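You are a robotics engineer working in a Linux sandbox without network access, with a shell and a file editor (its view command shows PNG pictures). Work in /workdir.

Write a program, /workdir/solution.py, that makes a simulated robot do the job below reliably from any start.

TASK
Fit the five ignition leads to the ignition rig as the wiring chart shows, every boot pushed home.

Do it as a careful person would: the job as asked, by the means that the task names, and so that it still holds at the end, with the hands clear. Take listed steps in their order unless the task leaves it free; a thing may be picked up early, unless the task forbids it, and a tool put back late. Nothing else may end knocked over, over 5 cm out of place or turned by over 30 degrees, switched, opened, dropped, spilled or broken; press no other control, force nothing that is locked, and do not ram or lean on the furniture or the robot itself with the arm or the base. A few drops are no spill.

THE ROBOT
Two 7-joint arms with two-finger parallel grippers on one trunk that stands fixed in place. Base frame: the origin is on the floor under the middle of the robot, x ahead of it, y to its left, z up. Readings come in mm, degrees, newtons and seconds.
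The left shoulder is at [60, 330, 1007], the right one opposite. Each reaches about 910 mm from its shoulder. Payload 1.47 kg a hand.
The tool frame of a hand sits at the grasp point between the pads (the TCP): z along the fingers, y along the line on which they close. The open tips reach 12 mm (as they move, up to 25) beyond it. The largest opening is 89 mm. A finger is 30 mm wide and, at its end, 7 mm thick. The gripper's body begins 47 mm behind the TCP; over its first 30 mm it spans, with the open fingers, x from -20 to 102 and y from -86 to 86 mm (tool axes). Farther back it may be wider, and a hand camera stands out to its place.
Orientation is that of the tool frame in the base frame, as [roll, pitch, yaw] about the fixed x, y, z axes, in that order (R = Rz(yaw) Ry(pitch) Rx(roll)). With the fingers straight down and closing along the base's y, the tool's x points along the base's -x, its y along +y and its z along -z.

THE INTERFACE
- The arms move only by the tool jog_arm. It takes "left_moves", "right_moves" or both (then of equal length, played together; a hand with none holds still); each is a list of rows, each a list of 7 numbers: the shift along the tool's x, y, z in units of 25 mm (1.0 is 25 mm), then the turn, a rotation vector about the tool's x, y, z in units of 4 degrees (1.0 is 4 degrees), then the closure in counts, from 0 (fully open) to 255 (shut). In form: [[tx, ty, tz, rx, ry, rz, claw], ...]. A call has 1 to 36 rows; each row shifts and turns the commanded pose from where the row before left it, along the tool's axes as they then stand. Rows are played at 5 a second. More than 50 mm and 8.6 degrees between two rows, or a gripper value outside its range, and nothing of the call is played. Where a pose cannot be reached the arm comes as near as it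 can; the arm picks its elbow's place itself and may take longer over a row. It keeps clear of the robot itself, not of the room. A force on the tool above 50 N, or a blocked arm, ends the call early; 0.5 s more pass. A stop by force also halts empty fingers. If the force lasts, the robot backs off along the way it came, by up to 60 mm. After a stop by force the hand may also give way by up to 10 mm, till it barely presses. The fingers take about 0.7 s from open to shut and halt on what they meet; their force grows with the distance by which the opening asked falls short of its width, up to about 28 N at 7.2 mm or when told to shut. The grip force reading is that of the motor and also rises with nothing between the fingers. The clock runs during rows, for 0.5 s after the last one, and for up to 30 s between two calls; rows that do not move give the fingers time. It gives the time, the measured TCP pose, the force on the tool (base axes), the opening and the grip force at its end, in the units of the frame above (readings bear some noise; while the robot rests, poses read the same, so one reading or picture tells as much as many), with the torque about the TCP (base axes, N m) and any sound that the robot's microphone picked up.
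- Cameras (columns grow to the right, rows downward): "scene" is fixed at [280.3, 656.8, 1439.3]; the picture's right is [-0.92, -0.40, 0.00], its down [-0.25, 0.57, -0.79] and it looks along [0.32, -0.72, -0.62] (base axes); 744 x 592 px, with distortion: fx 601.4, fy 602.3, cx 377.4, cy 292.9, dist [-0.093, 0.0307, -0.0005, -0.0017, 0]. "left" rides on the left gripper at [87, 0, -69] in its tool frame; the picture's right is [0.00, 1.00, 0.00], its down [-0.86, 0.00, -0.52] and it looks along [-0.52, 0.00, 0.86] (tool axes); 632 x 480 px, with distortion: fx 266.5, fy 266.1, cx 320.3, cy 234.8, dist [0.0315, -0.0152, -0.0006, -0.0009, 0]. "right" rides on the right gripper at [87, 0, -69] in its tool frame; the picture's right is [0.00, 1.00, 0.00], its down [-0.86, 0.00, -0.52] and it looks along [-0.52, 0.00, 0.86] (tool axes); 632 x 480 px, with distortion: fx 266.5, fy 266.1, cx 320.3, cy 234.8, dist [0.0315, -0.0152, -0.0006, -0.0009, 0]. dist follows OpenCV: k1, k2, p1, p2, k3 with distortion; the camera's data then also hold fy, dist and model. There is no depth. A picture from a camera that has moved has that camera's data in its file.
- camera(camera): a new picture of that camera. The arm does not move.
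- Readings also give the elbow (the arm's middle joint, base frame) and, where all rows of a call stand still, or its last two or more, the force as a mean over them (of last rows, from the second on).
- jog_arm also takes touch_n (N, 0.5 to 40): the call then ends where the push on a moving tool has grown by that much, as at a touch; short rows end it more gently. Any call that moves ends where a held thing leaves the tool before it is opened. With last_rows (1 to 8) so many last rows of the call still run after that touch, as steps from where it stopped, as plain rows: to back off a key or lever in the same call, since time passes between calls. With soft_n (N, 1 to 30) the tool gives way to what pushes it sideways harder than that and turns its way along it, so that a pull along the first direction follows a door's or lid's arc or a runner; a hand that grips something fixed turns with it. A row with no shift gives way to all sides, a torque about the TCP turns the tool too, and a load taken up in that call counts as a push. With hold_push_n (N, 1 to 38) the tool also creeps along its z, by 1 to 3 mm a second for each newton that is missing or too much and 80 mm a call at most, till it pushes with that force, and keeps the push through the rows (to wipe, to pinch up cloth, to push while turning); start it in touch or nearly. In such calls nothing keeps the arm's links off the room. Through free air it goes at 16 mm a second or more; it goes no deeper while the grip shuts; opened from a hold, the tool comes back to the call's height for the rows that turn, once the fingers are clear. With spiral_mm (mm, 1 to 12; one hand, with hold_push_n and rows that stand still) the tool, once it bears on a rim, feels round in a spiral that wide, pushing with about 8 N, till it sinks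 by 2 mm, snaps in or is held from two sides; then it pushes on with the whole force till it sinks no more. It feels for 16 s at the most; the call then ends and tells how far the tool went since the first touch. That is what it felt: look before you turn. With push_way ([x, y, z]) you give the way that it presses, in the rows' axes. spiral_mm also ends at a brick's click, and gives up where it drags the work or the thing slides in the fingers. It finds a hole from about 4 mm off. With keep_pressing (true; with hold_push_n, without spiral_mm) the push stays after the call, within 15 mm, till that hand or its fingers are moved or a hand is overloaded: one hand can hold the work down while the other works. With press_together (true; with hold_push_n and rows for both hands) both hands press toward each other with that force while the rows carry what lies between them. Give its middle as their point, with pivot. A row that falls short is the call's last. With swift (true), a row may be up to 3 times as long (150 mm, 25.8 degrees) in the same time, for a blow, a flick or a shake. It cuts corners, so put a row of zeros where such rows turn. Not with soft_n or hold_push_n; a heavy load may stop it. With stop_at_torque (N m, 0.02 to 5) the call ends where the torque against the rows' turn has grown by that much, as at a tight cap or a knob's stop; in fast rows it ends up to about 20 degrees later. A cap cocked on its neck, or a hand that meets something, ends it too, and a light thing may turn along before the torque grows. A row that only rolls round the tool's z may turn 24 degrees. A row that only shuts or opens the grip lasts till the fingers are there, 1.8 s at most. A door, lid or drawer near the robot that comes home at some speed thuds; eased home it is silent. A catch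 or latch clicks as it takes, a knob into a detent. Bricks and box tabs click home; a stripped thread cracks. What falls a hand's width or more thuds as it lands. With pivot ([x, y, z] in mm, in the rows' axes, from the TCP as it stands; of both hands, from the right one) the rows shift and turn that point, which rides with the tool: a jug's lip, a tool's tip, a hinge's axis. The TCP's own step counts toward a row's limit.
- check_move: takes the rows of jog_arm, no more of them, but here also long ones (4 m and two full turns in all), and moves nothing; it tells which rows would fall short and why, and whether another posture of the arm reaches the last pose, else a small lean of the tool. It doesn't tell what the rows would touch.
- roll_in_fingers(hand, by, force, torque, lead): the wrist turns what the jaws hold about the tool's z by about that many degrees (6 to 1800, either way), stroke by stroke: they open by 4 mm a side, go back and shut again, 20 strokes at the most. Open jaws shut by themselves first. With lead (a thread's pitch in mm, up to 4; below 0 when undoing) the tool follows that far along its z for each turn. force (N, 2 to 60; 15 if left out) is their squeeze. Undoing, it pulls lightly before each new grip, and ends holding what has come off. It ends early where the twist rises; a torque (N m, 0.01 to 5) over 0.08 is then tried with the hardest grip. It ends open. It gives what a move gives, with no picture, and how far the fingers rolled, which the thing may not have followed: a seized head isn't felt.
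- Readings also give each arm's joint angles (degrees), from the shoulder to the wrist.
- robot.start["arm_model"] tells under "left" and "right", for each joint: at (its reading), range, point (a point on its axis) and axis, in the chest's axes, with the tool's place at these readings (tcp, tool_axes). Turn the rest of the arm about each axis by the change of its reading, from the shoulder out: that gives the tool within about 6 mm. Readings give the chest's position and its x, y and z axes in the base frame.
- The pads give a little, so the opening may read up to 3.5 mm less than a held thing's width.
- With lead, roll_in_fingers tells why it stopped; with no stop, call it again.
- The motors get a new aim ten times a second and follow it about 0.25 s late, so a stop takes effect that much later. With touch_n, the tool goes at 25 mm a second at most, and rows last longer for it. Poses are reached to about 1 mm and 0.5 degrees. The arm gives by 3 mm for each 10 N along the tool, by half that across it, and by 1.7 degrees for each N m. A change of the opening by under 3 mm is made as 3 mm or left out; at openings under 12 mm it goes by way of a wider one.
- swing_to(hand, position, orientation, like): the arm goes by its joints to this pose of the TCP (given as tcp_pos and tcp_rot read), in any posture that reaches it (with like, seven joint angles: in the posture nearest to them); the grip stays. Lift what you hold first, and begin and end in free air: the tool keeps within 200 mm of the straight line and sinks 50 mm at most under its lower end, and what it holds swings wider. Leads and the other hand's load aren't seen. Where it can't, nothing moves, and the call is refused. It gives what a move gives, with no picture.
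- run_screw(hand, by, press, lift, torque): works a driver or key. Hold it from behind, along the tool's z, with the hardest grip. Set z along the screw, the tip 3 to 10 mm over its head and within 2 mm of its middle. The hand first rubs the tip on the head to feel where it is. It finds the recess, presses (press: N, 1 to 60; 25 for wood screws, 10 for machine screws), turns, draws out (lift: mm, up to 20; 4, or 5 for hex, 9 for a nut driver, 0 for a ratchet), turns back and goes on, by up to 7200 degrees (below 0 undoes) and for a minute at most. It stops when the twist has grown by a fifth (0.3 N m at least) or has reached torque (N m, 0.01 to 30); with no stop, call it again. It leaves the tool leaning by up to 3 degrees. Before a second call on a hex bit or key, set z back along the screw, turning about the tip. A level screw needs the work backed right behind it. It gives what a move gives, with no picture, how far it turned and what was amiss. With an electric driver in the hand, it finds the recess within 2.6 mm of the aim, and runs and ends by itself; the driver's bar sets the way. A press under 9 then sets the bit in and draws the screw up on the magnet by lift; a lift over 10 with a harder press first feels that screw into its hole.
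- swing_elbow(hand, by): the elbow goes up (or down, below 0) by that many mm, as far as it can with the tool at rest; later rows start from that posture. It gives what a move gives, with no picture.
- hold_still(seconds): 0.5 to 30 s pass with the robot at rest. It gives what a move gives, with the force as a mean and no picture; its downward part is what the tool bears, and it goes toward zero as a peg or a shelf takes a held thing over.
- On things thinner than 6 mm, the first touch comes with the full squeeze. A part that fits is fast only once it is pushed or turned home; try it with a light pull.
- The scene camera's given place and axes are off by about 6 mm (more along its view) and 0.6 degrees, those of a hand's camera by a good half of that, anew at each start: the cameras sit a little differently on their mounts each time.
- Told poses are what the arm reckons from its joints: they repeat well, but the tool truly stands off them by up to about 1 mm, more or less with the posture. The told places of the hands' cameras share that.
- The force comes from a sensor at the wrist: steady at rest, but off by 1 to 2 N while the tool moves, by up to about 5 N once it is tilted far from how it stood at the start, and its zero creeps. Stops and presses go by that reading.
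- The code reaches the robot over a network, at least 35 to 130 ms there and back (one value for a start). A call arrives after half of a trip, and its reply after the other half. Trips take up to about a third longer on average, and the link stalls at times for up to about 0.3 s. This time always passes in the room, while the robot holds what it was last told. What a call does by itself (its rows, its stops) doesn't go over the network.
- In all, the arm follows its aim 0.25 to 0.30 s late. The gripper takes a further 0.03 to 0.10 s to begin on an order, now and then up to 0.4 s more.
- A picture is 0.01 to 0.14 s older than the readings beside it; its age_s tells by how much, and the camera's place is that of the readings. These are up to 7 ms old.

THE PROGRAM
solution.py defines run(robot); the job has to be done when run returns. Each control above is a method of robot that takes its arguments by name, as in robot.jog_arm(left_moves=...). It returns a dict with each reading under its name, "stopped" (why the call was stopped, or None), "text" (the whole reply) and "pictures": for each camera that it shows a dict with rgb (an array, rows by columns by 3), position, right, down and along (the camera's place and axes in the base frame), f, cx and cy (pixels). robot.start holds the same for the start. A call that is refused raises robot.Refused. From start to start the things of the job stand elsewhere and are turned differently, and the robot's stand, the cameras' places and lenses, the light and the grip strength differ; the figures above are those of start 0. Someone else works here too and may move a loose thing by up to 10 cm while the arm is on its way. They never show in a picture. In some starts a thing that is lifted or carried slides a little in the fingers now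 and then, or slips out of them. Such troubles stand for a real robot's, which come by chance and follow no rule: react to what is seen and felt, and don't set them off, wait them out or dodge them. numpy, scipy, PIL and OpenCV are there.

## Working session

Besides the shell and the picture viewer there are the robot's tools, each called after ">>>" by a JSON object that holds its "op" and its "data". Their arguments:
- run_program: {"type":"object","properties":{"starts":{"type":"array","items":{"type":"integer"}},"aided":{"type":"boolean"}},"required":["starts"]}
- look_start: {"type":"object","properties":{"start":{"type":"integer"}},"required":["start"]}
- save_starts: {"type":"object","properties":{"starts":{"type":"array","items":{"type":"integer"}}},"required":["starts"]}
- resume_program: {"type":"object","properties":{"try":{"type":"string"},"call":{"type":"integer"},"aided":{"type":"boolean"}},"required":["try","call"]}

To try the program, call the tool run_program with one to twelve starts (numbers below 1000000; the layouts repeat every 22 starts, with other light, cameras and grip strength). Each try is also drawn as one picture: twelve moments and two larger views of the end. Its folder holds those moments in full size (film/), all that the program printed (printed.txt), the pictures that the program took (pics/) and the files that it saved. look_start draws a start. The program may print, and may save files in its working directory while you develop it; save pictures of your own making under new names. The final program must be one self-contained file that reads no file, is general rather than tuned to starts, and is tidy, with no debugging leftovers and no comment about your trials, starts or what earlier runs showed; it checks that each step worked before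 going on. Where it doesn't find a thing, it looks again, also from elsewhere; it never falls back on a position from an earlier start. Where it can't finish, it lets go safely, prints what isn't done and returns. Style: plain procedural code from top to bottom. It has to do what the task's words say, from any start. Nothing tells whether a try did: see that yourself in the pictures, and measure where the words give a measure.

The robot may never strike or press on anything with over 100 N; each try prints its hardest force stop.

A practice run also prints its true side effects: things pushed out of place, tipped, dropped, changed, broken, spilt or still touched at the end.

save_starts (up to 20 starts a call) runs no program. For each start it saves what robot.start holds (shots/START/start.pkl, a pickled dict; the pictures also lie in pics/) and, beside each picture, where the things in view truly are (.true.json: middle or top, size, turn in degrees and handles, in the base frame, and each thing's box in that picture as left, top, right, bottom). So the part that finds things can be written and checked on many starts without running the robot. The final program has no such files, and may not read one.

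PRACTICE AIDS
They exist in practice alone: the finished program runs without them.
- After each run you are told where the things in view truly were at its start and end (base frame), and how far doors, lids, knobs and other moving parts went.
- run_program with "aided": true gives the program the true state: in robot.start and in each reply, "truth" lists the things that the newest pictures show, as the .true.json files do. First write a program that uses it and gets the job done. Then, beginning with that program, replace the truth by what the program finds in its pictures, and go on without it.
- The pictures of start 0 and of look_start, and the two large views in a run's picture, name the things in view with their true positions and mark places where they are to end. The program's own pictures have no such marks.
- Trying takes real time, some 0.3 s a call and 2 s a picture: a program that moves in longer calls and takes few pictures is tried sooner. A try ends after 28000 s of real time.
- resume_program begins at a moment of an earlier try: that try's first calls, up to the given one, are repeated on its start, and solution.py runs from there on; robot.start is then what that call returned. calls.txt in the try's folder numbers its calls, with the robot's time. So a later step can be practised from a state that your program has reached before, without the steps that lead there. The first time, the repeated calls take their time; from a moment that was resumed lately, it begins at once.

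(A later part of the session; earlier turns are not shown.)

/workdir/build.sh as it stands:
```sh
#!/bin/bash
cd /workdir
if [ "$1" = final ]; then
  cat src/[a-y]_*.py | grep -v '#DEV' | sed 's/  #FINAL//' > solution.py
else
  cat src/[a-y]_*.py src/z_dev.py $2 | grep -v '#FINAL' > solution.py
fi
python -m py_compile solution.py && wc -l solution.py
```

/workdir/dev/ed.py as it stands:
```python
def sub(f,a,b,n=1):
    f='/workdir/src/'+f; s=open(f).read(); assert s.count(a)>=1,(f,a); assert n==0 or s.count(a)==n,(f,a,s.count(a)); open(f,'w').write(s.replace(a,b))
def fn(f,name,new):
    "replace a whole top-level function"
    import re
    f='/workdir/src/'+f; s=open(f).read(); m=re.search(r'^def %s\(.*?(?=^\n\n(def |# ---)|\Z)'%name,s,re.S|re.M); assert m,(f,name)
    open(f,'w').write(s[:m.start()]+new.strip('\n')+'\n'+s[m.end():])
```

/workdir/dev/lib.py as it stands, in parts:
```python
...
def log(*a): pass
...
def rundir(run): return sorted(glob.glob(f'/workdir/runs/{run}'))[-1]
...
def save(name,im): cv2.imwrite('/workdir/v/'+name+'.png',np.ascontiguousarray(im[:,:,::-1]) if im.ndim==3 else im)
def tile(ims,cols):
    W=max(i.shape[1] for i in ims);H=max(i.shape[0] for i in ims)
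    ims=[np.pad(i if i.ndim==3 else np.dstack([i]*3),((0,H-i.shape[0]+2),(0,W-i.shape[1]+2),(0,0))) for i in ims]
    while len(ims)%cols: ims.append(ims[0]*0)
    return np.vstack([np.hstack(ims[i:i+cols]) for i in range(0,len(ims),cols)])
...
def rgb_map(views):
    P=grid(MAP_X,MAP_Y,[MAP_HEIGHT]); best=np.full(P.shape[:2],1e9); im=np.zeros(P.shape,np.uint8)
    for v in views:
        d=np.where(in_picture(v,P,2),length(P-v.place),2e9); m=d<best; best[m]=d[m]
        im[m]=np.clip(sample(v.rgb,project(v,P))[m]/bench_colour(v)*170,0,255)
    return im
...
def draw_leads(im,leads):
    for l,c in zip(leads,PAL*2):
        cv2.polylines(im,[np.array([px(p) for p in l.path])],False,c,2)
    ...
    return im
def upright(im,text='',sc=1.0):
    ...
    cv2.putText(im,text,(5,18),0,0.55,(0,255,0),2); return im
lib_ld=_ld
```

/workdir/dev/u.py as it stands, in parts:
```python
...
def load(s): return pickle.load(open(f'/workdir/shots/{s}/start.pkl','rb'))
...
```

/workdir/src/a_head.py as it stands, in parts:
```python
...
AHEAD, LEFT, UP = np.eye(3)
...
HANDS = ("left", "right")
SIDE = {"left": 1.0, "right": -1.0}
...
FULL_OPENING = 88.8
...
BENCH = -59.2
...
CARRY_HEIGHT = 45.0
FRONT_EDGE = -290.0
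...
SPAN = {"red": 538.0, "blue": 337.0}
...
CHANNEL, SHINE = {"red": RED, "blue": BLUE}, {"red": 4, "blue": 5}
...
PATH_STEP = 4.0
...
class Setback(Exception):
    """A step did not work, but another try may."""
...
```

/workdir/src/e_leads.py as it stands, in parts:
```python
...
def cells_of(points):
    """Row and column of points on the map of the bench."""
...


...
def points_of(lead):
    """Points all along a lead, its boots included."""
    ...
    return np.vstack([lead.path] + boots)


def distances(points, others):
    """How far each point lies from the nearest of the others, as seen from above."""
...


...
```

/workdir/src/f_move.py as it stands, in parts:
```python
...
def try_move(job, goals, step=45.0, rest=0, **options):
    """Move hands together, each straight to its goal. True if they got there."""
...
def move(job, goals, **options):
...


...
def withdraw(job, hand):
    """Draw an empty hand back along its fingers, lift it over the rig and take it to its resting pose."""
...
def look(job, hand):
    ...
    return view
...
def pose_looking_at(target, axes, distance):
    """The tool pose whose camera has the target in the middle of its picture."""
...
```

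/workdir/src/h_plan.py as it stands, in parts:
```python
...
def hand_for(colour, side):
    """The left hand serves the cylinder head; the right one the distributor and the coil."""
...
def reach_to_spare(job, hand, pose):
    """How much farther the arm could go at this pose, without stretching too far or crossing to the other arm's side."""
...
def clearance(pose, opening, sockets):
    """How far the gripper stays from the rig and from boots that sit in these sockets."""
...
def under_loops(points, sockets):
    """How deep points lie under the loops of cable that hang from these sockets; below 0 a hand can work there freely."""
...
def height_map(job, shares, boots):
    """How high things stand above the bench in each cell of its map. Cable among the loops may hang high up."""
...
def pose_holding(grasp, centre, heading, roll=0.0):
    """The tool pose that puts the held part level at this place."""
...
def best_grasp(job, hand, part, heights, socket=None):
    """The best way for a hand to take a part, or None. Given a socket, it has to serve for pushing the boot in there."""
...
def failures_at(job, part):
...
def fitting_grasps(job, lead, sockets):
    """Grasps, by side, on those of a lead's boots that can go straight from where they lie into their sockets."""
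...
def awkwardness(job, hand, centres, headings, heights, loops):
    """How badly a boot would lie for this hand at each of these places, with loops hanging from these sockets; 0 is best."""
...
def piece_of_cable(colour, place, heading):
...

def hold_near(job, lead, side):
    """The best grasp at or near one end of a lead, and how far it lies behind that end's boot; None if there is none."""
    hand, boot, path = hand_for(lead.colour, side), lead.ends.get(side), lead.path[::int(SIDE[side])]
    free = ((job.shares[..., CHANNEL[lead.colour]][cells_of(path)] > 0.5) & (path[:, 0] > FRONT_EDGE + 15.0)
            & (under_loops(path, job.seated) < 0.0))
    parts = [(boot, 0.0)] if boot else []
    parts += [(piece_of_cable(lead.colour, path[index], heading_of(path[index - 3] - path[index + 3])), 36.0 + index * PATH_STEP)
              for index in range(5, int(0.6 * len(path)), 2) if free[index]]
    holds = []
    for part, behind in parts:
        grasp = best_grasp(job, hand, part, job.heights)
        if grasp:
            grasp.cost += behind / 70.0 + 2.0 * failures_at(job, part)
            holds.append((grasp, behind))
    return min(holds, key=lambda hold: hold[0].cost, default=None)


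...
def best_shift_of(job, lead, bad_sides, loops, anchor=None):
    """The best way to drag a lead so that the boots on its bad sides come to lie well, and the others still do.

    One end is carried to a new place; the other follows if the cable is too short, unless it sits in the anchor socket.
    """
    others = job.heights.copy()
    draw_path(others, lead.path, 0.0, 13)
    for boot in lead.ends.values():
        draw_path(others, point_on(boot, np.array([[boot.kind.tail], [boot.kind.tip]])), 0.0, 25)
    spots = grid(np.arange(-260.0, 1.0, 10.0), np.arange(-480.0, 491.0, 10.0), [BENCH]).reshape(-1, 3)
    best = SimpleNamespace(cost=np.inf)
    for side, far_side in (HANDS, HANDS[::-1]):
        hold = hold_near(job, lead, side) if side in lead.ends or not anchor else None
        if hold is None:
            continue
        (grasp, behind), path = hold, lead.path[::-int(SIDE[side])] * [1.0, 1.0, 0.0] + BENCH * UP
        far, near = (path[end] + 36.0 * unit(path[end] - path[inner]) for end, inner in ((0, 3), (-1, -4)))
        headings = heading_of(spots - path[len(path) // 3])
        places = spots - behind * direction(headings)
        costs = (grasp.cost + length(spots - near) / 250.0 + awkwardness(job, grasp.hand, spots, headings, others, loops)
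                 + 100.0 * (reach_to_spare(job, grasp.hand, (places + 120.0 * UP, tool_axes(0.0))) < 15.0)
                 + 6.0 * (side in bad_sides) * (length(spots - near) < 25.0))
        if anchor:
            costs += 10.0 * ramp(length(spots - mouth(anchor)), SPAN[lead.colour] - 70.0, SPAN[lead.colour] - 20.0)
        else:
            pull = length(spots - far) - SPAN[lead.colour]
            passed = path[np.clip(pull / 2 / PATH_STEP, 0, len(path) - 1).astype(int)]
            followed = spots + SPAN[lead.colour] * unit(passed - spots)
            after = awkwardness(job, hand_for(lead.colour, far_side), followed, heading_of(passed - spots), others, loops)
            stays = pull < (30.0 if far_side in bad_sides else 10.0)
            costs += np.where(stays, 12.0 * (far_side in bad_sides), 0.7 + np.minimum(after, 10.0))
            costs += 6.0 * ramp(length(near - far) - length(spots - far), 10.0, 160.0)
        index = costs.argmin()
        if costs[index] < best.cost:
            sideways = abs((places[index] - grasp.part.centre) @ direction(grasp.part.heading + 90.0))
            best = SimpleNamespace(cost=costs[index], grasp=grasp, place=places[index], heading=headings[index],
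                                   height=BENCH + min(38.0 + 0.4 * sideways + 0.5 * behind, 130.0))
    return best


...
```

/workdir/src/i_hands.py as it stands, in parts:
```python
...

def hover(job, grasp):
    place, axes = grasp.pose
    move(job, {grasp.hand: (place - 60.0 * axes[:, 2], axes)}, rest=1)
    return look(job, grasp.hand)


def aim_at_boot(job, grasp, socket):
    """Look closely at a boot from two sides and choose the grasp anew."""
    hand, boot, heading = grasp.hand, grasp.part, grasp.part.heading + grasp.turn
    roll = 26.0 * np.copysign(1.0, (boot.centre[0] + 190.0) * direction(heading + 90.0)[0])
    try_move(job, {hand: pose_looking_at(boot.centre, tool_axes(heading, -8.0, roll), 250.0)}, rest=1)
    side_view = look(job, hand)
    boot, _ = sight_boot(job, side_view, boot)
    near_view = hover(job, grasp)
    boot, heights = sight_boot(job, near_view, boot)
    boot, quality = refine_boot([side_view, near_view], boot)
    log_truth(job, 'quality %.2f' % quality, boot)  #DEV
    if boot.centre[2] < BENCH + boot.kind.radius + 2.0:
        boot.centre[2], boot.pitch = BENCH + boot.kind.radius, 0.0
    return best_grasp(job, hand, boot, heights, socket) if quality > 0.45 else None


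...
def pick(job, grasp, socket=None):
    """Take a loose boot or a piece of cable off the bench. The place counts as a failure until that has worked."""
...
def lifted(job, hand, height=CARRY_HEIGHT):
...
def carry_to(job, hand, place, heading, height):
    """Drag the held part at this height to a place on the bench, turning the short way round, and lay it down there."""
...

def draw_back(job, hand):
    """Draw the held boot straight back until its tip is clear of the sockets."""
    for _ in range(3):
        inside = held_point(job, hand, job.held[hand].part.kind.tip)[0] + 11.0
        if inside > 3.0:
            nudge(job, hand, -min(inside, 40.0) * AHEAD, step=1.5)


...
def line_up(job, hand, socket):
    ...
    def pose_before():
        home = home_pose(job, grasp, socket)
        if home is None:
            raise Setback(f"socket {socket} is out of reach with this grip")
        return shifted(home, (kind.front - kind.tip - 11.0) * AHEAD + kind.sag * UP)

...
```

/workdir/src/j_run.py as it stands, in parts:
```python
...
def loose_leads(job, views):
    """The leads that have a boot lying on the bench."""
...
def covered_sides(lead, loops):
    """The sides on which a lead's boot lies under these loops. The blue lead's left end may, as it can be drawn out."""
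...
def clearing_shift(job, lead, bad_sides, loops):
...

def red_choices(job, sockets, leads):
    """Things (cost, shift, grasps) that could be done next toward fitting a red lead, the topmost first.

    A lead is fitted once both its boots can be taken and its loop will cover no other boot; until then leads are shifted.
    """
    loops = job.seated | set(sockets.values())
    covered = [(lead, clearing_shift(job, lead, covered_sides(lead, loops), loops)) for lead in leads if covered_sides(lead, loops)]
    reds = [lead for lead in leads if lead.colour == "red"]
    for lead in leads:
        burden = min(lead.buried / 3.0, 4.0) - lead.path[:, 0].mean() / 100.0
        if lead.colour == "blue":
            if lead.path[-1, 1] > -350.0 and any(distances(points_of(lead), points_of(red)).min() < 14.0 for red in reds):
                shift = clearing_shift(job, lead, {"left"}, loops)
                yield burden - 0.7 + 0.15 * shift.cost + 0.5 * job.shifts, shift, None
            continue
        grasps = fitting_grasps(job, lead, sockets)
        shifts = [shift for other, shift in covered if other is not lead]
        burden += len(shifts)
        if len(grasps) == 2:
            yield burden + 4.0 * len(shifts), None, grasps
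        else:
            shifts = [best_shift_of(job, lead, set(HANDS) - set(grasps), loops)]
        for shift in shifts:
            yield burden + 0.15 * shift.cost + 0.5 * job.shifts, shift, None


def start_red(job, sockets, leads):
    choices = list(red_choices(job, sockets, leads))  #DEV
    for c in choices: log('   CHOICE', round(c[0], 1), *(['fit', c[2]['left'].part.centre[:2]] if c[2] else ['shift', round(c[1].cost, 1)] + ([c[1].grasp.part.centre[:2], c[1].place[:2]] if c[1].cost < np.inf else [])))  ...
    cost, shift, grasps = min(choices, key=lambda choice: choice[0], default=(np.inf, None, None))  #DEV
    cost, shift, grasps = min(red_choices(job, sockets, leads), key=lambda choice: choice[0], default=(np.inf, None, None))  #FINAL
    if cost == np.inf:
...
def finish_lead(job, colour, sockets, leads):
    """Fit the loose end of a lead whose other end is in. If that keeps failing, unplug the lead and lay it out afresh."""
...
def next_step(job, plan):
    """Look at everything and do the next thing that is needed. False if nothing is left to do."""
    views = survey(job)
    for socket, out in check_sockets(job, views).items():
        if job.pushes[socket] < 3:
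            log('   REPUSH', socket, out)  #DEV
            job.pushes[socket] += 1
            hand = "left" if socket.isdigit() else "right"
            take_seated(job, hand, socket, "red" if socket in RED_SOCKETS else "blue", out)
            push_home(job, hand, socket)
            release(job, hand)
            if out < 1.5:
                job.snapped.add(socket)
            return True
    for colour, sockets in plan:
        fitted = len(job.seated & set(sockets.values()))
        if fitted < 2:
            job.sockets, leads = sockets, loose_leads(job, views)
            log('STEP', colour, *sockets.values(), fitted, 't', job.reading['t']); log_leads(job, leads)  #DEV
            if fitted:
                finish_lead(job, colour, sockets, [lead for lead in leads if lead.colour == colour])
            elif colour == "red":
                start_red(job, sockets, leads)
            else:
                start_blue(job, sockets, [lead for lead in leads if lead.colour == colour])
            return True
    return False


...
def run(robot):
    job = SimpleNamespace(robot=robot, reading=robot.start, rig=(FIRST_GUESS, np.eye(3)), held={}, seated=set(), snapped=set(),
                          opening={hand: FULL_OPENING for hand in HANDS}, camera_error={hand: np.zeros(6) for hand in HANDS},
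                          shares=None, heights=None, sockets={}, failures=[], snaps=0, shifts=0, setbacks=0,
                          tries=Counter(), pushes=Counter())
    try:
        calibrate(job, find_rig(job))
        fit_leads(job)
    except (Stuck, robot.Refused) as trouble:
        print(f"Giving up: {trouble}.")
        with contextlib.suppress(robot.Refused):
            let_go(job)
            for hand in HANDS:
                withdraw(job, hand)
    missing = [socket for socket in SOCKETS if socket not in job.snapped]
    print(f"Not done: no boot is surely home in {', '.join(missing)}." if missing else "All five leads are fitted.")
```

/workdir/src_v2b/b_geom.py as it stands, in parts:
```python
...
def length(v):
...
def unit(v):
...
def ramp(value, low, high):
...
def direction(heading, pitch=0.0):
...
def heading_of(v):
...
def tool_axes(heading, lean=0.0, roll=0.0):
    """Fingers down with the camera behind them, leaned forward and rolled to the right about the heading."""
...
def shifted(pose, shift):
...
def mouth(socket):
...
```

```bash
cd /workdir && cp -r src src_v3 && cd dev && python - <<'EOF'
from ed import *
fn('h_plan.py','home_pose','''
def home_pose(job, grasp, socket, least_reach=20.0):
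    """The most upright tool pose with the held boot home in this socket; None if the arm cannot get there."""
    poses = [pose_holding(grasp, mouth(socket) - grasp.part.kind.front * AHEAD, 0.0, -SIDE[grasp.hand] * roll)
             for roll in np.arange(0.0, 25.0, 4.0)]
    poses = [pose for pose in poses if reach_to_spare(job, grasp.hand, pose) > least_reach
             and clearance(pose, grasp.opening - 4.0, job.seated - {socket}) > 0.5]
    return max(poses, key=lambda pose: min(reach_to_spare(job, grasp.hand, pose), 20.0), default=None)
''')
sub('i_hands.py','''        home = home_pose(job, grasp, socket)
        if home is None:''','''        home = home_pose(job, grasp, socket, least_reach=2.0)
        if home is None:''')
fn('i_hands.py','hover','''
def hover(job, grasp):
    """Look at a part from just above its grasp. An arm that gets there twisted starts afresh from its resting pose."""
    place, axes = grasp.pose
    move(job, {grasp.hand: (place - 60.0 * axes[:, 2], axes)}, rest=1)
    if abs(job.reading[grasp.hand + "_joint angles"][2]) > 85.0:
        withdraw(job, grasp.hand)
        move(job, {grasp.hand: (place - 60.0 * axes[:, 2], axes)}, rest=1)
    return look(job, grasp.hand)
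''')
sub('i_hands.py','''    roll = 26.0 * np.copysign(1.0, (boot.centre[0] + 190.0) * direction(heading + 90.0)[0])
    try_move(job, {hand: pose_looking_at(boot.centre, tool_axes(heading, -8.0, roll), 250.0)}, rest=1)
''','''    for roll in np.array([-26.0, -20.0, 26.0]) * np.copysign(1.0, direction(heading + 90.0)[0]):
        pose = pose_looking_at(boot.centre, tool_axes(heading, -8.0, roll), 250.0)
        if reach_to_spare(job, hand, pose) > 20.0 and clearance(pose, FULL_OPENING, job.seated) > 15.0:
            break
    try_move(job, {hand: pose}, rest=1)
''')
sub('h_plan.py','''    One end is carried to a new place; the other follows if the cable is too short, unless it sits in the anchor socket.
''','''    One end is carried to a new place. The stiff cable pulls or pushes the other along, unless that sits in the anchor socket.
''')
sub('h_plan.py','''                 + 100.0 * (reach_to_spare(job, grasp.hand, (places + 120.0 * UP, tool_axes(0.0))) < 15.0)
                 + 6.0 * (side in bad_sides) * (length(spots - near) < 25.0))
''','''                 + 8.0 * failures_at(job, grasp.part))
        costs[(length(spots - near) < 25.0) | (reach_to_spare(job, grasp.hand, (places + 120.0 * UP, tool_axes(0.0))) < 15.0)] = np.inf
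''')
sub('h_plan.py','''            pull = length(spots - far) - SPAN[lead.colour]
            passed = path[np.clip(pull / 2 / PATH_STEP, 0, len(path) - 1).astype(int)]
            followed = spots + SPAN[lead.colour] * unit(passed - spots)
            after = awkwardness(job, hand_for(lead.colour, far_side), followed, heading_of(passed - spots), others, loops)
            stays = pull < (30.0 if far_side in bad_sides else 10.0)
            costs += np.where(stays, 12.0 * (far_side in bad_sides), 0.7 + np.minimum(after, 10.0))
            costs += 6.0 * ramp(length(near - far) - length(spots - far), 10.0, 160.0)
''','''            pull, push = length(spots - far) - SPAN[lead.colour], np.maximum(length(near - far) - length(spots - far) - 10.0, 0.0)
            passed = path[np.clip(pull / 2 / PATH_STEP, 0, len(path) - 1).astype(int)]
            followed = np.where(pull[:, None] > 0.0, spots + SPAN[lead.colour] * unit(passed - spots),
                                far + 0.8 * push[:, None] * unit(far - spots))
            after = awkwardness(job, hand_for(lead.colour, far_side), followed, heading_of(passed - spots), others, loops)
            stays = length(followed - far) < (30.0 if far_side in bad_sides else 10.0)
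            left_bad = 0.0 if far_side not in bad_sides else 12.0 if side in bad_sides else np.inf
            costs += np.where(stays, left_bad, 0.7 + np.minimum(after, 10.0)) + 6.0 * ramp(push, 0.0, 150.0)
''')
sub('j_run.py','''            if lead.path[-1, 1] > -350.0 and any(distances(points_of(lead), points_of(red)).min() < 14.0 for red in reds):
''','''            if in_the_way(lead, reds):
''')
sub('j_run.py','''def red_choices(''','''def in_the_way(blue, reds):
    """Whether the blue lead crowds a red boot, or touches a red lead and can still be drawn away to the right."""
    points = points_of(blue)
    return (any(distances(points, boot.centre[None]).min() < 24.0 for red in reds for boot in red.ends.values())
            or blue.path[-1, 1] > -350.0 and any(distances(points, points_of(red)).min() < 14.0 for red in reds))


def red_choices(''')
EOF
cd .. && ./build.sh dev && grep -n "def start_red" -A14 src/j_run.py
```

```text
1470 solution.py
63:def start_red(job, sockets, leads):
64-    choices = list(red_choices(job, sockets, leads))  #DEV
65-    for c in choices: log('   CHOICE', round(c[0], 1), *(['fit', c[2]['left'].part.centre[:2]] if c[2] else ['shift', round(c[1].cost, 1)] + ([c[1].grasp.part.centre[:2], c[1].place[:2]] if c[1].cost < np.inf else [])))  #DEV
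66-    cost, shift, grasps = min(choices, key=lambda choice: choice[0], default=(np.inf, None, None))  #DEV
67-    cost, shift, grasps = min(red_choices(job, sockets, leads), key=lambda choice: choice[0], default=(np.inf, None, None))  #FINAL
68-    if cost == np.inf:
69-        raise Setback("no red lead can be taken")
70-    if grasps:
71-        fit_red(job, sockets, grasps)
72-    else:
73-        shift_lead(job, shift)
74-
75-
76-def start_blue(job, sockets, leads):
77-    """Draw the blue lead out to the right of the red loops, and from there plug its left end into the distributor."""
```

```bash
cd /workdir/dev && python - <<'EOF'
from ed import *
fn('h_plan.py','hold_near','''
def holds_on(job, lead, side):
    """Grasps on the boot at one end of a lead and on the cable behind it, each with how far behind that boot it lies."""
    hand, boot, path = hand_for(lead.colour, side), lead.ends.get(side), lead.path[::int(SIDE[side])]
    free = ((job.shares[..., CHANNEL[lead.colour]][cells_of(path)] > 0.5) & (path[:, 0] > FRONT_EDGE + 15.0)
            & (under_loops(path, job.seated) < 0.0))
    parts = [(boot, 0.0)] if boot else []
    parts += [(piece_of_cable(lead.colour, path[index], heading_of(path[index - 3] - path[index + 3])), 36.0 + index * PATH_STEP)
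              for index in range(5, int(0.6 * len(path)), 2) if free[index]]
    holds = []
    for part, behind in parts:
        grasp = best_grasp(job, hand, part, job.heights)
        if grasp:
            grasp.behind = behind
            grasp.cost += 10.0 * failures_at(job, part)
            holds.append(grasp)
    return holds
''')
sub('h_plan.py','''        hold = hold_near(job, lead, side) if side in lead.ends or not anchor else None
        if hold is None:
            continue
        (grasp, behind), path = hold, lead.path[::-int(SIDE[side])] * [1.0, 1.0, 0.0] + BENCH * UP
''','''        holds = holds_on(job, lead, side) if side in lead.ends or not anchor else []
        if not holds:
            continue
        grasp = min(holds, key=lambda grasp: grasp.cost + grasp.behind / 70.0)
        behind, path = grasp.behind, lead.path[::-int(SIDE[side])] * [1.0, 1.0, 0.0] + BENCH * UP
''')
sub('h_plan.py','''        costs = (grasp.cost + length(spots - near) / 250.0 + awkwardness(job, grasp.hand, spots, headings, others, loops)
                 + 8.0 * failures_at(job, grasp.part))
''','''        costs = grasp.cost + behind / 70.0 + length(spots - near) / 250.0 + awkwardness(job, grasp.hand, spots, headings, others, loops)
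''')
sub('j_run.py','''def in_the_way(''','''def lies_on_rig(job, lead):
    x, y, _ = lead.path[job.shares[..., CHANNEL[lead.colour]][cells_of(lead.path)] > 0.5].T
    return len(lead.ends) == 1 and np.sum((x > 10.0) & (y > -180.0) & (y < 385.0)) > 8


def draw_off_rig(job, lead):
    """Drag a lead whose far end lies up on the rig down to the front, taking it as near to its middle as can be."""
    side, = lead.ends
    grasp = min(holds_on(job, lead, side), key=lambda grasp: grasp.cost + abs(grasp.behind - 240.0) / 70.0, default=None)
    if grasp is None:
        raise Setback("a lead that lies on the rig cannot be taken")
    log('   OFFRIG', grasp.part.centre, grasp.behind)  #DEV
    place, heading = np.array([-200.0, grasp.part.centre[1], BENCH + 110.0]), 90.0 * SIDE[side]
    job.shifts += 1
    pick(job, grasp)
    if grasp.behind > 150.0:
        try_move(job, {grasp.hand: lifted(job, grasp.hand, place[2])}, step=5.0, touch_n=8.0)
        out = place + 90.0 * direction(150.0 * SIDE[side])
        try_move(job, {grasp.hand: pose_holding(job.held[grasp.hand], out, 120.0 * SIDE[side])}, step=5.0, touch_n=8.0)
    carry_to(job, grasp.hand, place, heading if grasp.behind > 150.0 else 115.0 * SIDE[side], place[2])


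def in_the_way(''')
sub('j_run.py','''            if fitted:
                finish_lead(job, colour, sockets, [lead for lead in leads if lead.colour == colour])
''','''            stranded = [lead for lead in leads if lies_on_rig(job, lead)]
            if fitted:
                finish_lead(job, colour, sockets, [lead for lead in leads if lead.colour == colour])
            elif stranded and job.shifts + job.setbacks < 5:
                draw_off_rig(job, stranded[0])
''')
EOF
cat > t42.py <<'EOF'
# planner choices offline on given survey steps
from lib import *
def mkjob(ss,seated=None):
    return SimpleNamespace(rig=ss[0]['rig'],seated=set(ss[0]['seated']) if seated is None else seated,failures=[],shifts=0,setbacks=0,held={},sockets={})
run=sys.argv[1]
fs=[f for f in sorted(glob.glob(rundir(run)+'/snap*.pkl')) if 'survey' in pickle.load(open(f,'rb'))['tag']]
order=[('4','C'),('3','B'),('2','D'),('1','A')]
ims=[]
for k in map(int,sys.argv[2:]):
    ss=[lib_ld(f) for f in fs[4*k:4*k+4]]
    job=mkjob(ss); vs=[s['view'] for s in ss]
    leads=loose_leads(job,vs)
    print('step',k,sorted(job.seated),[(l.colour,list(l.ends),lies_on_rig(job,l)) for l in leads])
    for l in leads:
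        if lies_on_rig(job,l):
            s=job.seated; job.seated=set(); job.heights=height_map(job,job.shares,[b for q in leads for b in q.ends.values()])
            print('  holds',[(g.part.centre[:2].round().tolist(),g.behind) for g in holds_on(job,l,*l.ends)]); job.seated=s
    nxt=[o for o in order if o[0] not in job.seated]
    if nxt:
        for c in red_choices(job,dict(zip(HANDS,nxt[0])),leads):
            print('   CHOICE', round(c[0], 1), *(['fit', c[2]['left'].part.centre[:2]] if c[2] else ['shift', round(c[1].cost, 1)] + ([c[1].grasp.part.centre[:2], c[1].place[:2]] if c[1].cost < np.inf else [])))
    ims.append(upright(draw_leads(rgb_map(vs),leads),'step %d'%k,0.8))
save('m1',tile(ims,1))
EOF
python t42.py 017_start83 0 1 3
```

```text
step 0 [] [('red', ['left', 'right'], False), ('red', ['left', 'right'], False), ('red', ['left', 'right'], False), ('red', ['left'], np.True_), ('blue', ['left', 'right'], False)]
  holds [([-34.0, 420.0], 0.0)]
   CHOICE 4.9 fit [-100.  424.]
   CHOICE 2.6 fit [-88. 278.]
   CHOICE 2.3 fit [-242.  362.]
   CHOICE 1.8 shift 11.3 [-34. 420.] [-180.  440.]
   CHOICE 0.7 shift 4.8 [ -56. -240.] [-150. -460.]
step 1 [] [('red', ['left', 'right'], False), ('red', ['left', 'right'], False), ('red', ['left', 'right'], False), ('red', ['left'], np.True_), ('blue', ['left', 'right'], False)]
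  holds [([-34.0, 420.0], 0.0)]
   CHOICE 5.2 shift 2.1 [-95.64 -58.29] [-165.89  -65.81]
   CHOICE 2.9 fit [-88. 278.]
   CHOICE 2.3 fit [-242.  362.]
   CHOICE 1.8 shift 11.3 [-34. 420.] [-170.  460.]
   CHOICE 0.9 shift 2.8 [ -98.66 -178.27] [-176.26 -144.29]
step 3 ['4', 'C'] [('red', ['left', 'right'], False), ('red', ['left', 'right'], False), ('red', ['left'], np.True_), ('blue', ['left', 'right'], False)]
  holds [([-180.0, 440.0], 0.0), ([-154.0, 384.0], 56.0), ([-151.0, 377.0], 64.0), ([-148.0, 369.0], 72.0), ([-146.0, 362.0], 80.0), ([-143.0, 354.0], 88.0), ([-141.0, 347.0], 96.0), ([-137.0, 339.0], 104.0), ([-134.0, 332.0], 112.0), ([-129.0, 326.0], 120.0)]
   CHOICE 5.4 shift 3.0 [-102. -110.] [-190. -110.]
   CHOICE 2.7 fit [-88. 278.]
   CHOICE 2.3 shift 10.9 [-180.  440.] [-210.  460.]
   CHOICE 0.9 shift 2.6 [ -98.41 -176.34] [-188.29 -191.62]
```

View /workdir/v/m1.png

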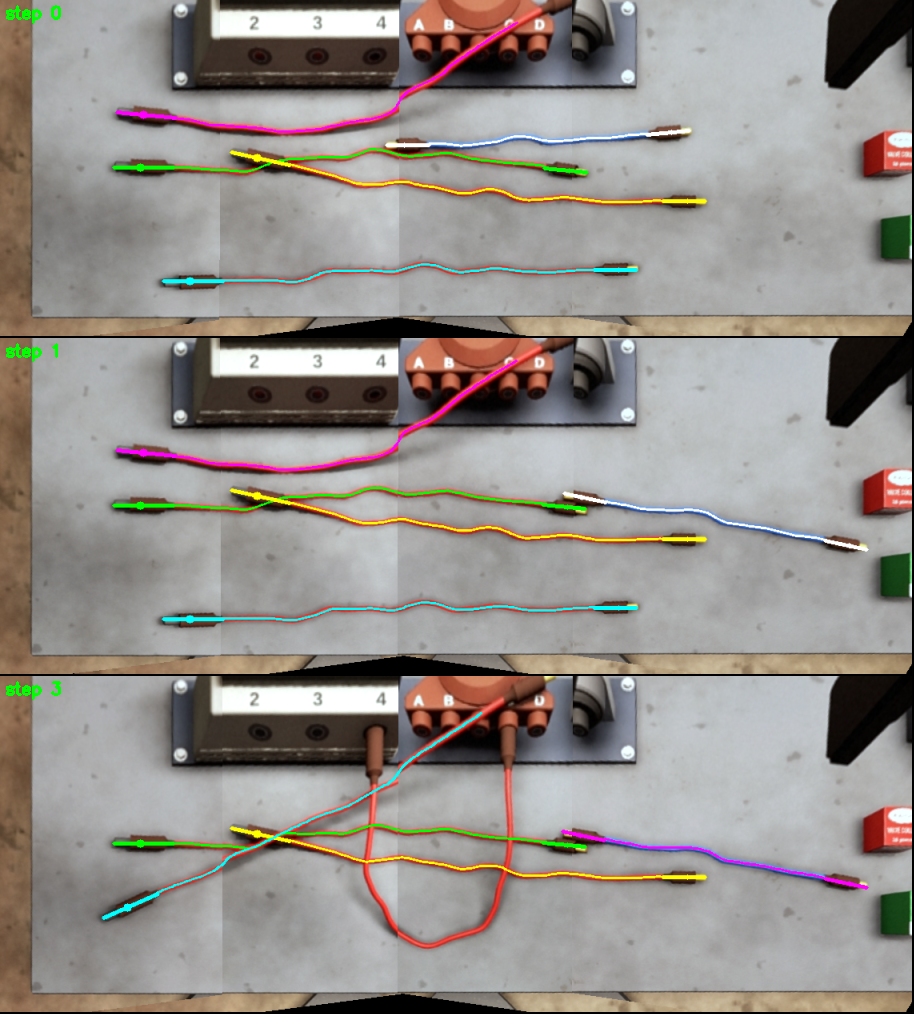

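```bash
cd /workdir/dev && python - <<'EOF'
from ed import *
import re
s=open('/workdir/src/j_run.py').read()
s=re.sub(r'def draw_off_rig\(.*?\n\n\n(?=def in_the_way)','',s,flags=re.S)
open('/workdir/src/j_run.py','w').write(s)
sub('j_run.py','''            stranded = [lead for lead in leads if lies_on_rig(job, lead)]
''','')
sub('j_run.py','''            elif stranded and job.shifts + job.setbacks < 5:
                draw_off_rig(job, stranded[0])
''','')
fn('j_run.py','red_choices','''
def red_choices(job, sockets, leads):
    """Things (cost, action, its arguments) that could be done next toward fitting a red lead, the topmost first.

    A lead is fitted once both its boots can be taken and its loop will cover no other boot; until then leads are shifted.
    The longer that goes on, the more is left to chance, so that no fruitless shift is repeated for ever.
    """
    def weariness():
        return 0.5 * job.shifts + max(job.shifts + job.setbacks - 3, 0) * job.chance.random()

    loops = job.seated | set(sockets.values())
    covered = [(lead, clearing_shift(job, lead, covered_sides(lead, loops), loops)) for lead in leads if covered_sides(lead, loops)]
    for lead in leads:
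        burden = min(lead.buried / 3.0, 4.0) - lead.path[:, 0].mean() / 100.0
        if lead.colour == "blue":
            if in_the_way(lead, [other for other in leads if other.colour == "red"]):
                shift = clearing_shift(job, lead, {"left"}, loops)
                yield burden - 0.7 + 0.15 * shift.cost + weariness(), shift_lead, shift
            continue
        grasps = fitting_grasps(job, lead, sockets)
        shifts = [shift for other, shift in covered if other is not lead]
        burden += len(shifts)
        if len(grasps) == 2:
            yield burden + 4.0 * len(shifts), fit_red, sockets, grasps
        else:
            shifts = [best_shift_of(job, lead, set(HANDS) - set(grasps), loops)]
            for grasp in filter(None, (best_grasp(job, hand, boot, job.heights) for hand, boot in lead.ends.items())):
                yield (-4.0 if lies_on_rig(job, lead) else burden + 3.0) + 2.0 * failures_at(job, grasp.part) + weariness(), hoist, grasp
        for shift in shifts:
            yield burden + 0.15 * shift.cost + weariness(), shift_lead, shift
''')
fn('j_run.py','start_red','''
def start_red(job, sockets, leads):
    choices = list(red_choices(job, sockets, leads))
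    for c in choices: log('   CHOICE', round(c[0], 1), c[1].__name__, *([c[3]['left'].part.centre[:2]] if c[1] is fit_red else [c[2].part.centre[:2]] if c[1] is hoist else [round(c[2].cost, 1)] + ([c[2].grasp.part.centre[:2], c[2].place[:2]] if c[2].cost < np.inf else [])))  #DEV
    cost, action, *arguments = min(choices, key=lambda choice: choice[0], default=(np.inf, None))
    if cost == np.inf:
        raise Setback("no red lead can be taken")
    action(job, *arguments)
''')
sub('j_run.py','tries=Counter(), pushes=Counter())','tries=Counter(), pushes=Counter(), chance=np.random.default_rng(0))')
sub('i_hands.py','''def draw_back(''','''def hoist(job, grasp):
    """Lift a red lead by one boot until it hangs free, and lay it down afresh along the open bench."""
    hand, side = grasp.hand, SIDE[grasp.hand]
    log('   HOIST', hand, grasp.part.centre)  #DEV
    job.shifts += 1
    pick(job, grasp)
    move(job, {hand: lifted(job, hand)}, step=5.0, touch_n=8.0)
    spot = np.array([-180.0, 140.0 + 275.0 * side, CARRY_HEIGHT])
    for y, z in ((130.0 + 180.0 * side, 470.0), (110.0, 410.0), spot[1:]):
        if not try_move(job, {hand: pose_holding(job.held[hand], np.array([spot[0], y, z]), 90.0 * side)}, step=5.0, touch_n=8.0):
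            break
    carry_to(job, hand, spot, 90.0 * side, CARRY_HEIGHT)


def draw_back(''')
s=open('t42.py').read()
s=s.replace("held={},sockets={})","held={},sockets={},chance=np.random.default_rng(0))")
s=s.replace("""            print('   CHOICE', round(c[0], 1), *(['fit', c[2]['left'].part.centre[:2]] if c[2] else ['shift', round(c[1].cost, 1)] + ([c[1].grasp.part.centre[:2], c[1].place[:2]] if c[1].cost < np.inf else [])))""",
"""            print('   CHOICE', round(c[0], 1), c[1].__name__, *([c[3]['left'].part.centre[:2]] if c[1] is fit_red else [c[2].part.centre[:2]] if c[1] is hoist else [round(c[2].cost, 1)] + ([c[2].grasp.part.centre[:2], c[2].place[:2]] if c[2].cost < np.inf else [])))""")
open('t42.py','w').write(s)
EOF
python t42.py 017_start83 0 | grep -v holds
cat > t43.py <<'EOF'
# best choice offline on all cached surveys, against what was done then
from lib import *
S=pickle.load(open('/workdir/dev/surv_%s.pkl'%sys.argv[1],'rb'))
order=[('4','C'),('3','B'),('2','D'),('1','A')]
for i,r in enumerate(S):
    if i%2!=int(sys.argv[2]): continue
    if len(r['seated'])%2 or len(r['seated'])>=8: continue
    job=SimpleNamespace(rig=r['rig'],seated=r['seated'],failures=[],shifts=0,setbacks=0,held={},sockets={},chance=np.random.default_rng(0))
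    bench_map=lambda v: r['shares'].astype(np.float32)
    t0=time.process_time()
    leads=loose_leads(job,None)
    nxt=[o for o in order if o[0] not in job.seated]
    cs=sorted(red_choices(job,dict(zip(HANDS,nxt[0])),leads),key=lambda c:c[0])
    d=lambda c:' '.join(map(str,[round(c[0], 1), c[1].__name__[:5], *([c[3]['left'].part.centre[:2].round()] if c[1] is fit_red else [c[2].part.centre[:2].round()] if c[1] is hoist else [round(c[2].cost, 1)] + ([c[2].grasp.part.colour[0],c[2].grasp.part.centre[:2].round(), c[2].place[:2].round()] if c[2].cost < np.inf else []))]))
    print(r['run'][-2:],r['k'],len(r['seated']),'%.0fs'%(time.process_time()-t0),'RIG' if any(lies_on_rig(job,l) for l in leads) else '',' | '.join(d(c) for c in cs[:2]),flush=True)
EOF
(python t43.py 016 0 > /tmp/a0 &  python t43.py 016 1 > /tmp/a1; wait); sort -k1,1n -k2,2n /tmp/a0 /tmp/a1 | cut -c1-170
```

```text
step 0 [] [('red', ['left', 'right'], False), ('red', ['left', 'right'], False), ('red', ['left', 'right'], False), ('red', ['left'], np.True_), ('blue', ['left', 'right'], False)]
   CHOICE 4.9 fit_red [-100.  424.]
   CHOICE 2.6 fit_red [-88. 278.]
   CHOICE 2.3 fit_red [-242.  362.]
   CHOICE -4.0 hoist [-34. 420.]
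   CHOICE 1.8 shift_lead 11.3 [-34. 420.] [-180.  440.]
   CHOICE 0.7 shift_lead 4.8 [ -56. -240.] [-150. -460.]Traceback (most recent call last):
  File "/workdir/dev/t43.py", line 11, in <module>
    leads=loose_leads(job,None)
  File "/workdir/src/j_run.py", line 7, in loose_leads
    job.shares = bench_map(views)
                 ~~~~~~~~~^^^^^^^
  File "/workdir/src/e_leads.py", line 9, in bench_map
    for view in views:
                ^^^^^
TypeError: 'NoneType' object is not iterable
Traceback (most recent call last):
  File "/workdir/dev/t43.py", line 11, in <module>
    leads=loose_leads(job,None)
  File "/workdir/src/j_run.py", line 7, in loose_leads
    job.shares = bench_map(views)
                 ~~~~~~~~~^^^^^^^
  File "/workdir/src/e_leads.py", line 9, in bench_map
    for view in views:
                ^^^^^
TypeError: 'NoneType' object is not iterable
```

```bash
cd /workdir/dev && sed -i "s/^    bench_map=lambda v/    lib.bench_map=lambda v/; s/^from lib import \*/from lib import *\nimport lib/" t43.py
(python t43.py 016 0 > /tmp/a0 &  python t43.py 016 1 > /tmp/a1; wait); sort -k1,1n -k2,2n /tmp/a0 /tmp/a1 | cut -c1-170
```

```text
66 0 0 12s  0.5 shift 3.0 b [ -72. -190.] [-210. -450.] | 1.2 fit_r [-92. 468.]
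66 1 0 10s  0.7 shift 2.0 r [   8. -268.] [ -50. -270.] | 1.2 fit_r [-92. 468.]
66 2 0 9s  0.5 fit_r [-52. 268.] | 1.2 fit_r [-92. 468.]
66 3 2 7s  2.3 fit_r [-194.  420.] | 2.5 fit_r [-244.  286.]
66 4 4 5s  1.8 fit_r [-90. 456.] | 2.5 fit_r [-242.  286.]
66 5 6 4s  2.5 fit_r [-242.  286.]
67 0 0 10s  1.6 shift 3.7 b [ -34. -240.] [-150. -460.] | 2.5 fit_r [-242.  420.]
67 1 0 11s  0.7 fit_r [-46. 268.] | 1.1 shift 3.3 b [-136. -183.] [-117. -194.]
67 2 2 6s  2.0 fit_r [-152.  384.] | 2.5 fit_r [-242.  420.]
67 3 2 7s  2.0 fit_r [-152.  384.] | 2.5 fit_r [-242.  420.]
67 4 4 4s  2.0 fit_r [-152.  384.] | 2.5 fit_r [-242.  420.]
67 5 4 4s  1.6 fit_r [-140.  428.] | 2.5 fit_r [-242.  420.]
67 6 6 3s  2.5 fit_r [-242.  420.]
68 0 0 10s  2.4 shift 1.9 r [-96. -64.] [-210.  -50.] | 2.8 shift 1.9 r [-96. -64.] [-210.  -50.]
68 1 0 9s  1.5 shift 4.4 b [-72. 178.] [-210. -470.] | 1.6 fit_r [-130.  290.]
68 2 0 9s  1.3 fit_r [-130.  290.] | 2.3 shift 4.0 b [-68. 182.] [-210. -460.]
68 3 2 8s  2.1 fit_r [-52. 438.] | 3.6 fit_r [-248.  428.]
68 4 2 6s  2.5 fit_r [-248.  428.] | 3.8 fit_r [-52. 438.]
68 5 4 4s  5.8 fit_r [-52. 438.] | 6.1 fit_r [-166.  382.]
68 6 6 4s  2.1 fit_r [-166.  382.]
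69 0 0 10s  0.8 fit_r [-66. 258.] | 1.2 fit_r [-108.  366.]
69 1 2 6s  2.1 fit_r [-114.  348.] | 2.2 fit_r [-158.  362.]
69 2 4 5s  2.2 fit_r [-158.  362.] | 2.5 fit_r [-252.  364.]
69 3 4 4s  1.7 fit_r [-98. 374.] | 2.5 fit_r [-252.  364.]
69 4 6 4s  2.5 fit_r [-252.  364.]
69 5 6 3s  2.5 fit_r [-252.  364.]
70 0 0 10s  1.7 fit_r [-178.  414.] | 2.2 shift 2.3 r [ -72. -106.] [-108. -110.]
70 1 2 7s  1.5 shift 2.4 r [ -75. -101.] [-108. -102.] | 2.4 fit_r [-250.  448.]
70 2 2 6s  2.1 fit_r [-140.  350.] | 2.4 fit_r [-250.  448.]
70 3 4 6s  1.2 fit_r [-80. 272.] | 3.6 shift 1.1 r [-80. 272.] [-100.  360.]
70 4 6 4s  2.4 fit_r [-250.  448.]
71 0 0 10s  4.2 shift 1.8 b [ -88. -218.] [-210. -450.] | 4.4 shift 11.9 r [-158.  488.] [-180.  390.]
71 1 0 11s  1.9 shift 2.5 b [-151. -191.] [-195. -202.] | 2.4 fit_r [-238.  348.]
71 2 2 9s  1.9 shift 2.1 b [-150. -191.] [-202. -191.] | 4.7 shift 7.3 r [-133.  266.] [-164.  328.]
71 3 4 6s  5.4 shift 2.1 b [-150. -197.] [-196. -200.] | 6.4 shift 6.9 r [-135.  259.] [-156.  320.]
71 4 4 6s  1.3 shift 1.7 b [-146. -171.] [-131. -182.] | 7.2 shift 8.4 r [-224.  438.] [-50. 450.]
71 5 4 5s  1.3 shift 1.8 b [-145. -171.] [-124. -191.] | 5.5 fit_r [-80. 462.]
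71 6 6 3s  2.0 fit_r [-260.  418.]
72 0 0 11s  2.1 fit_r [-226.  422.] | 2.2 shift 3.1 r [-134. -160.] [-100. -220.]
72 3 2 10s  4.4 shift 4.9 b [ -32. -160.] [-210. -440.] | 6.5 shift 3.7 r [-134. -148.] [ -70. -290.]
72 4 2 8s  4.0 shift 3.6 r [-136. -148.] [ -70. -290.] | 5.3 fit_r [-64. 298.]
72 6 4 4s  1.9 fit_r [-162.  338.] | 6.2 fit_r [-148.  400.]
72 7 6 3s  2.2 fit_r [-150.  402.]
73 0 0 8s  0.4 fit_r [-48. 318.] | 1.1 fit_r [-92. 282.]
73 1 2 7s  1.6 fit_r [-98. 278.] | 1.9 fit_r [-200.  358.]
73 2 4 5s  0.9 shift 1.8 b [ -70. -168.] [-140. -450.] | 2.4 fit_r [-250.  376.]
73 3 4 5s  2.0 fit_r [-200.  358.] | 2.4 fit_r [-250.  376.]
73 4 4 5s  1.8 fit_r [-152.  364.] | 2.4 fit_r [-250.  376.]
73 5 6 4s  2.5 fit_r [-250.  376.]
74 0 0 11s  0.5 shift 4.0 b [-38. -94.] [-190. -450.] | 1.1 fit_r [-112.  492.]
74 1 0 9s  1.1 fit_r [-112.  492.] | 2.8 shift 2.0 r [-110.  -48.] [ -90. -200.]
74 2 2 7s  2.5 fit_r [-156.  368.] | 5.8 fit_r [-216.  390.]
74 3 4 4s  2.9 fit_r [-216.  388.] | 6.3 fit_r [-204.  480.]
74 4 6 4s  1.7 fit_r [-214.  476.]
75 0 0 8s  1.5 fit_r [-140.  480.] | 1.6 fit_r [-114.  274.]
75 1 2 6s  2.7 fit_r [-238.  410.] | 5.9 fit_r [-138.  480.]
75 2 4 5s  7.2 shift 2.1 b [-126. -100.] [-210. -450.] | 7.6 shift 2.1 b [-126. -100.] [-210. -450.]
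75 3 4 4s  5.9 fit_r [-138.  480.] | 6.2 fit_r [-196.  388.]
75 4 6 3s  1.9 fit_r [-138.  480.]
76 0 0 9s  1.1 shift 3.6 b [ -96. -128.] [-220. -440.] | 2.5 fit_r [-252.  440.]
76 1 0 9s  2.5 fit_r [-252.  440.] | 5.2 fit_r [-128.  202.]
76 3 2 9s  5.2 fit_r [-128.  202.] | 6.4 shift 1.8 r [-66. 342.] [-190.  450.]
76 6 2 7s  5.2 fit_r [-128.  202.] | 6.3 shift 1.5 r [-128.  202.] [-120.  340.]
76 7 4 6s  1.1 fit_r [-64. 342.] | 5.7 fit_r [-190.  292.]
76 11 4 5s  1.1 fit_r [-64. 342.] | 5.7 fit_r [-190.  292.]
76 12 4 5s  1.1 fit_r [-64. 342.] | 5.7 fit_r [-190.  292.]
76 13 6 4s  5.8 fit_r [-192.  286.]
76 14 6 5s  1.4 shift 1.3 b [-214. -368.] [-210. -450.] | 4.6 shift 2.8 r [-162.  -74.] [-110. -200.]
76 15 6 3s  1.9 fit_r [-240.  460.]
77 0 0 9s  1.1 fit_r [-84. 318.] | 1.4 fit_r [-84. 492.]
77 1 2 6s  2.5 fit_r [-254.  404.] | 2.5 fit_r [-84. 488.]
77 2 4 5s  5.7 fit_r [-84. 488.] | 6.0 fit_r [-172.  430.]
77 3 6 4s  2.2 fit_r [-178.  416.]
```

```bash
cd /workdir/dev && python - <<'EOF'
from ed import *
fn('j_run.py','in_the_way','''
def touches(lead, points, gap):
    return distances(points_of(lead), points).min() < gap
''')
sub('j_run.py','''            if in_the_way(lead, [other for other in leads if other.colour == "red"]):
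''','''            if lead.path[-1, 1] > -350.0 and any(touches(lead, points_of(other), 14.0) for other in leads if other.colour == "red"):
''')
sub('j_run.py','''            shifts = [best_shift_of(job, lead, set(HANDS) - set(grasps), loops)]
''','''            shifts = [best_shift_of(job, lead, set(HANDS) - set(grasps), loops)]
            shifts += [clearing_shift(job, other, {"left"}, loops) for other in leads if other.colour == "blue"
                       and any(touches(other, boot.centre[None], 26.0) for side, boot in lead.ends.items() if side not in grasps)]
''')
EOF
cd .. && ./build.sh dev
```

```text
1491 solution.py
```

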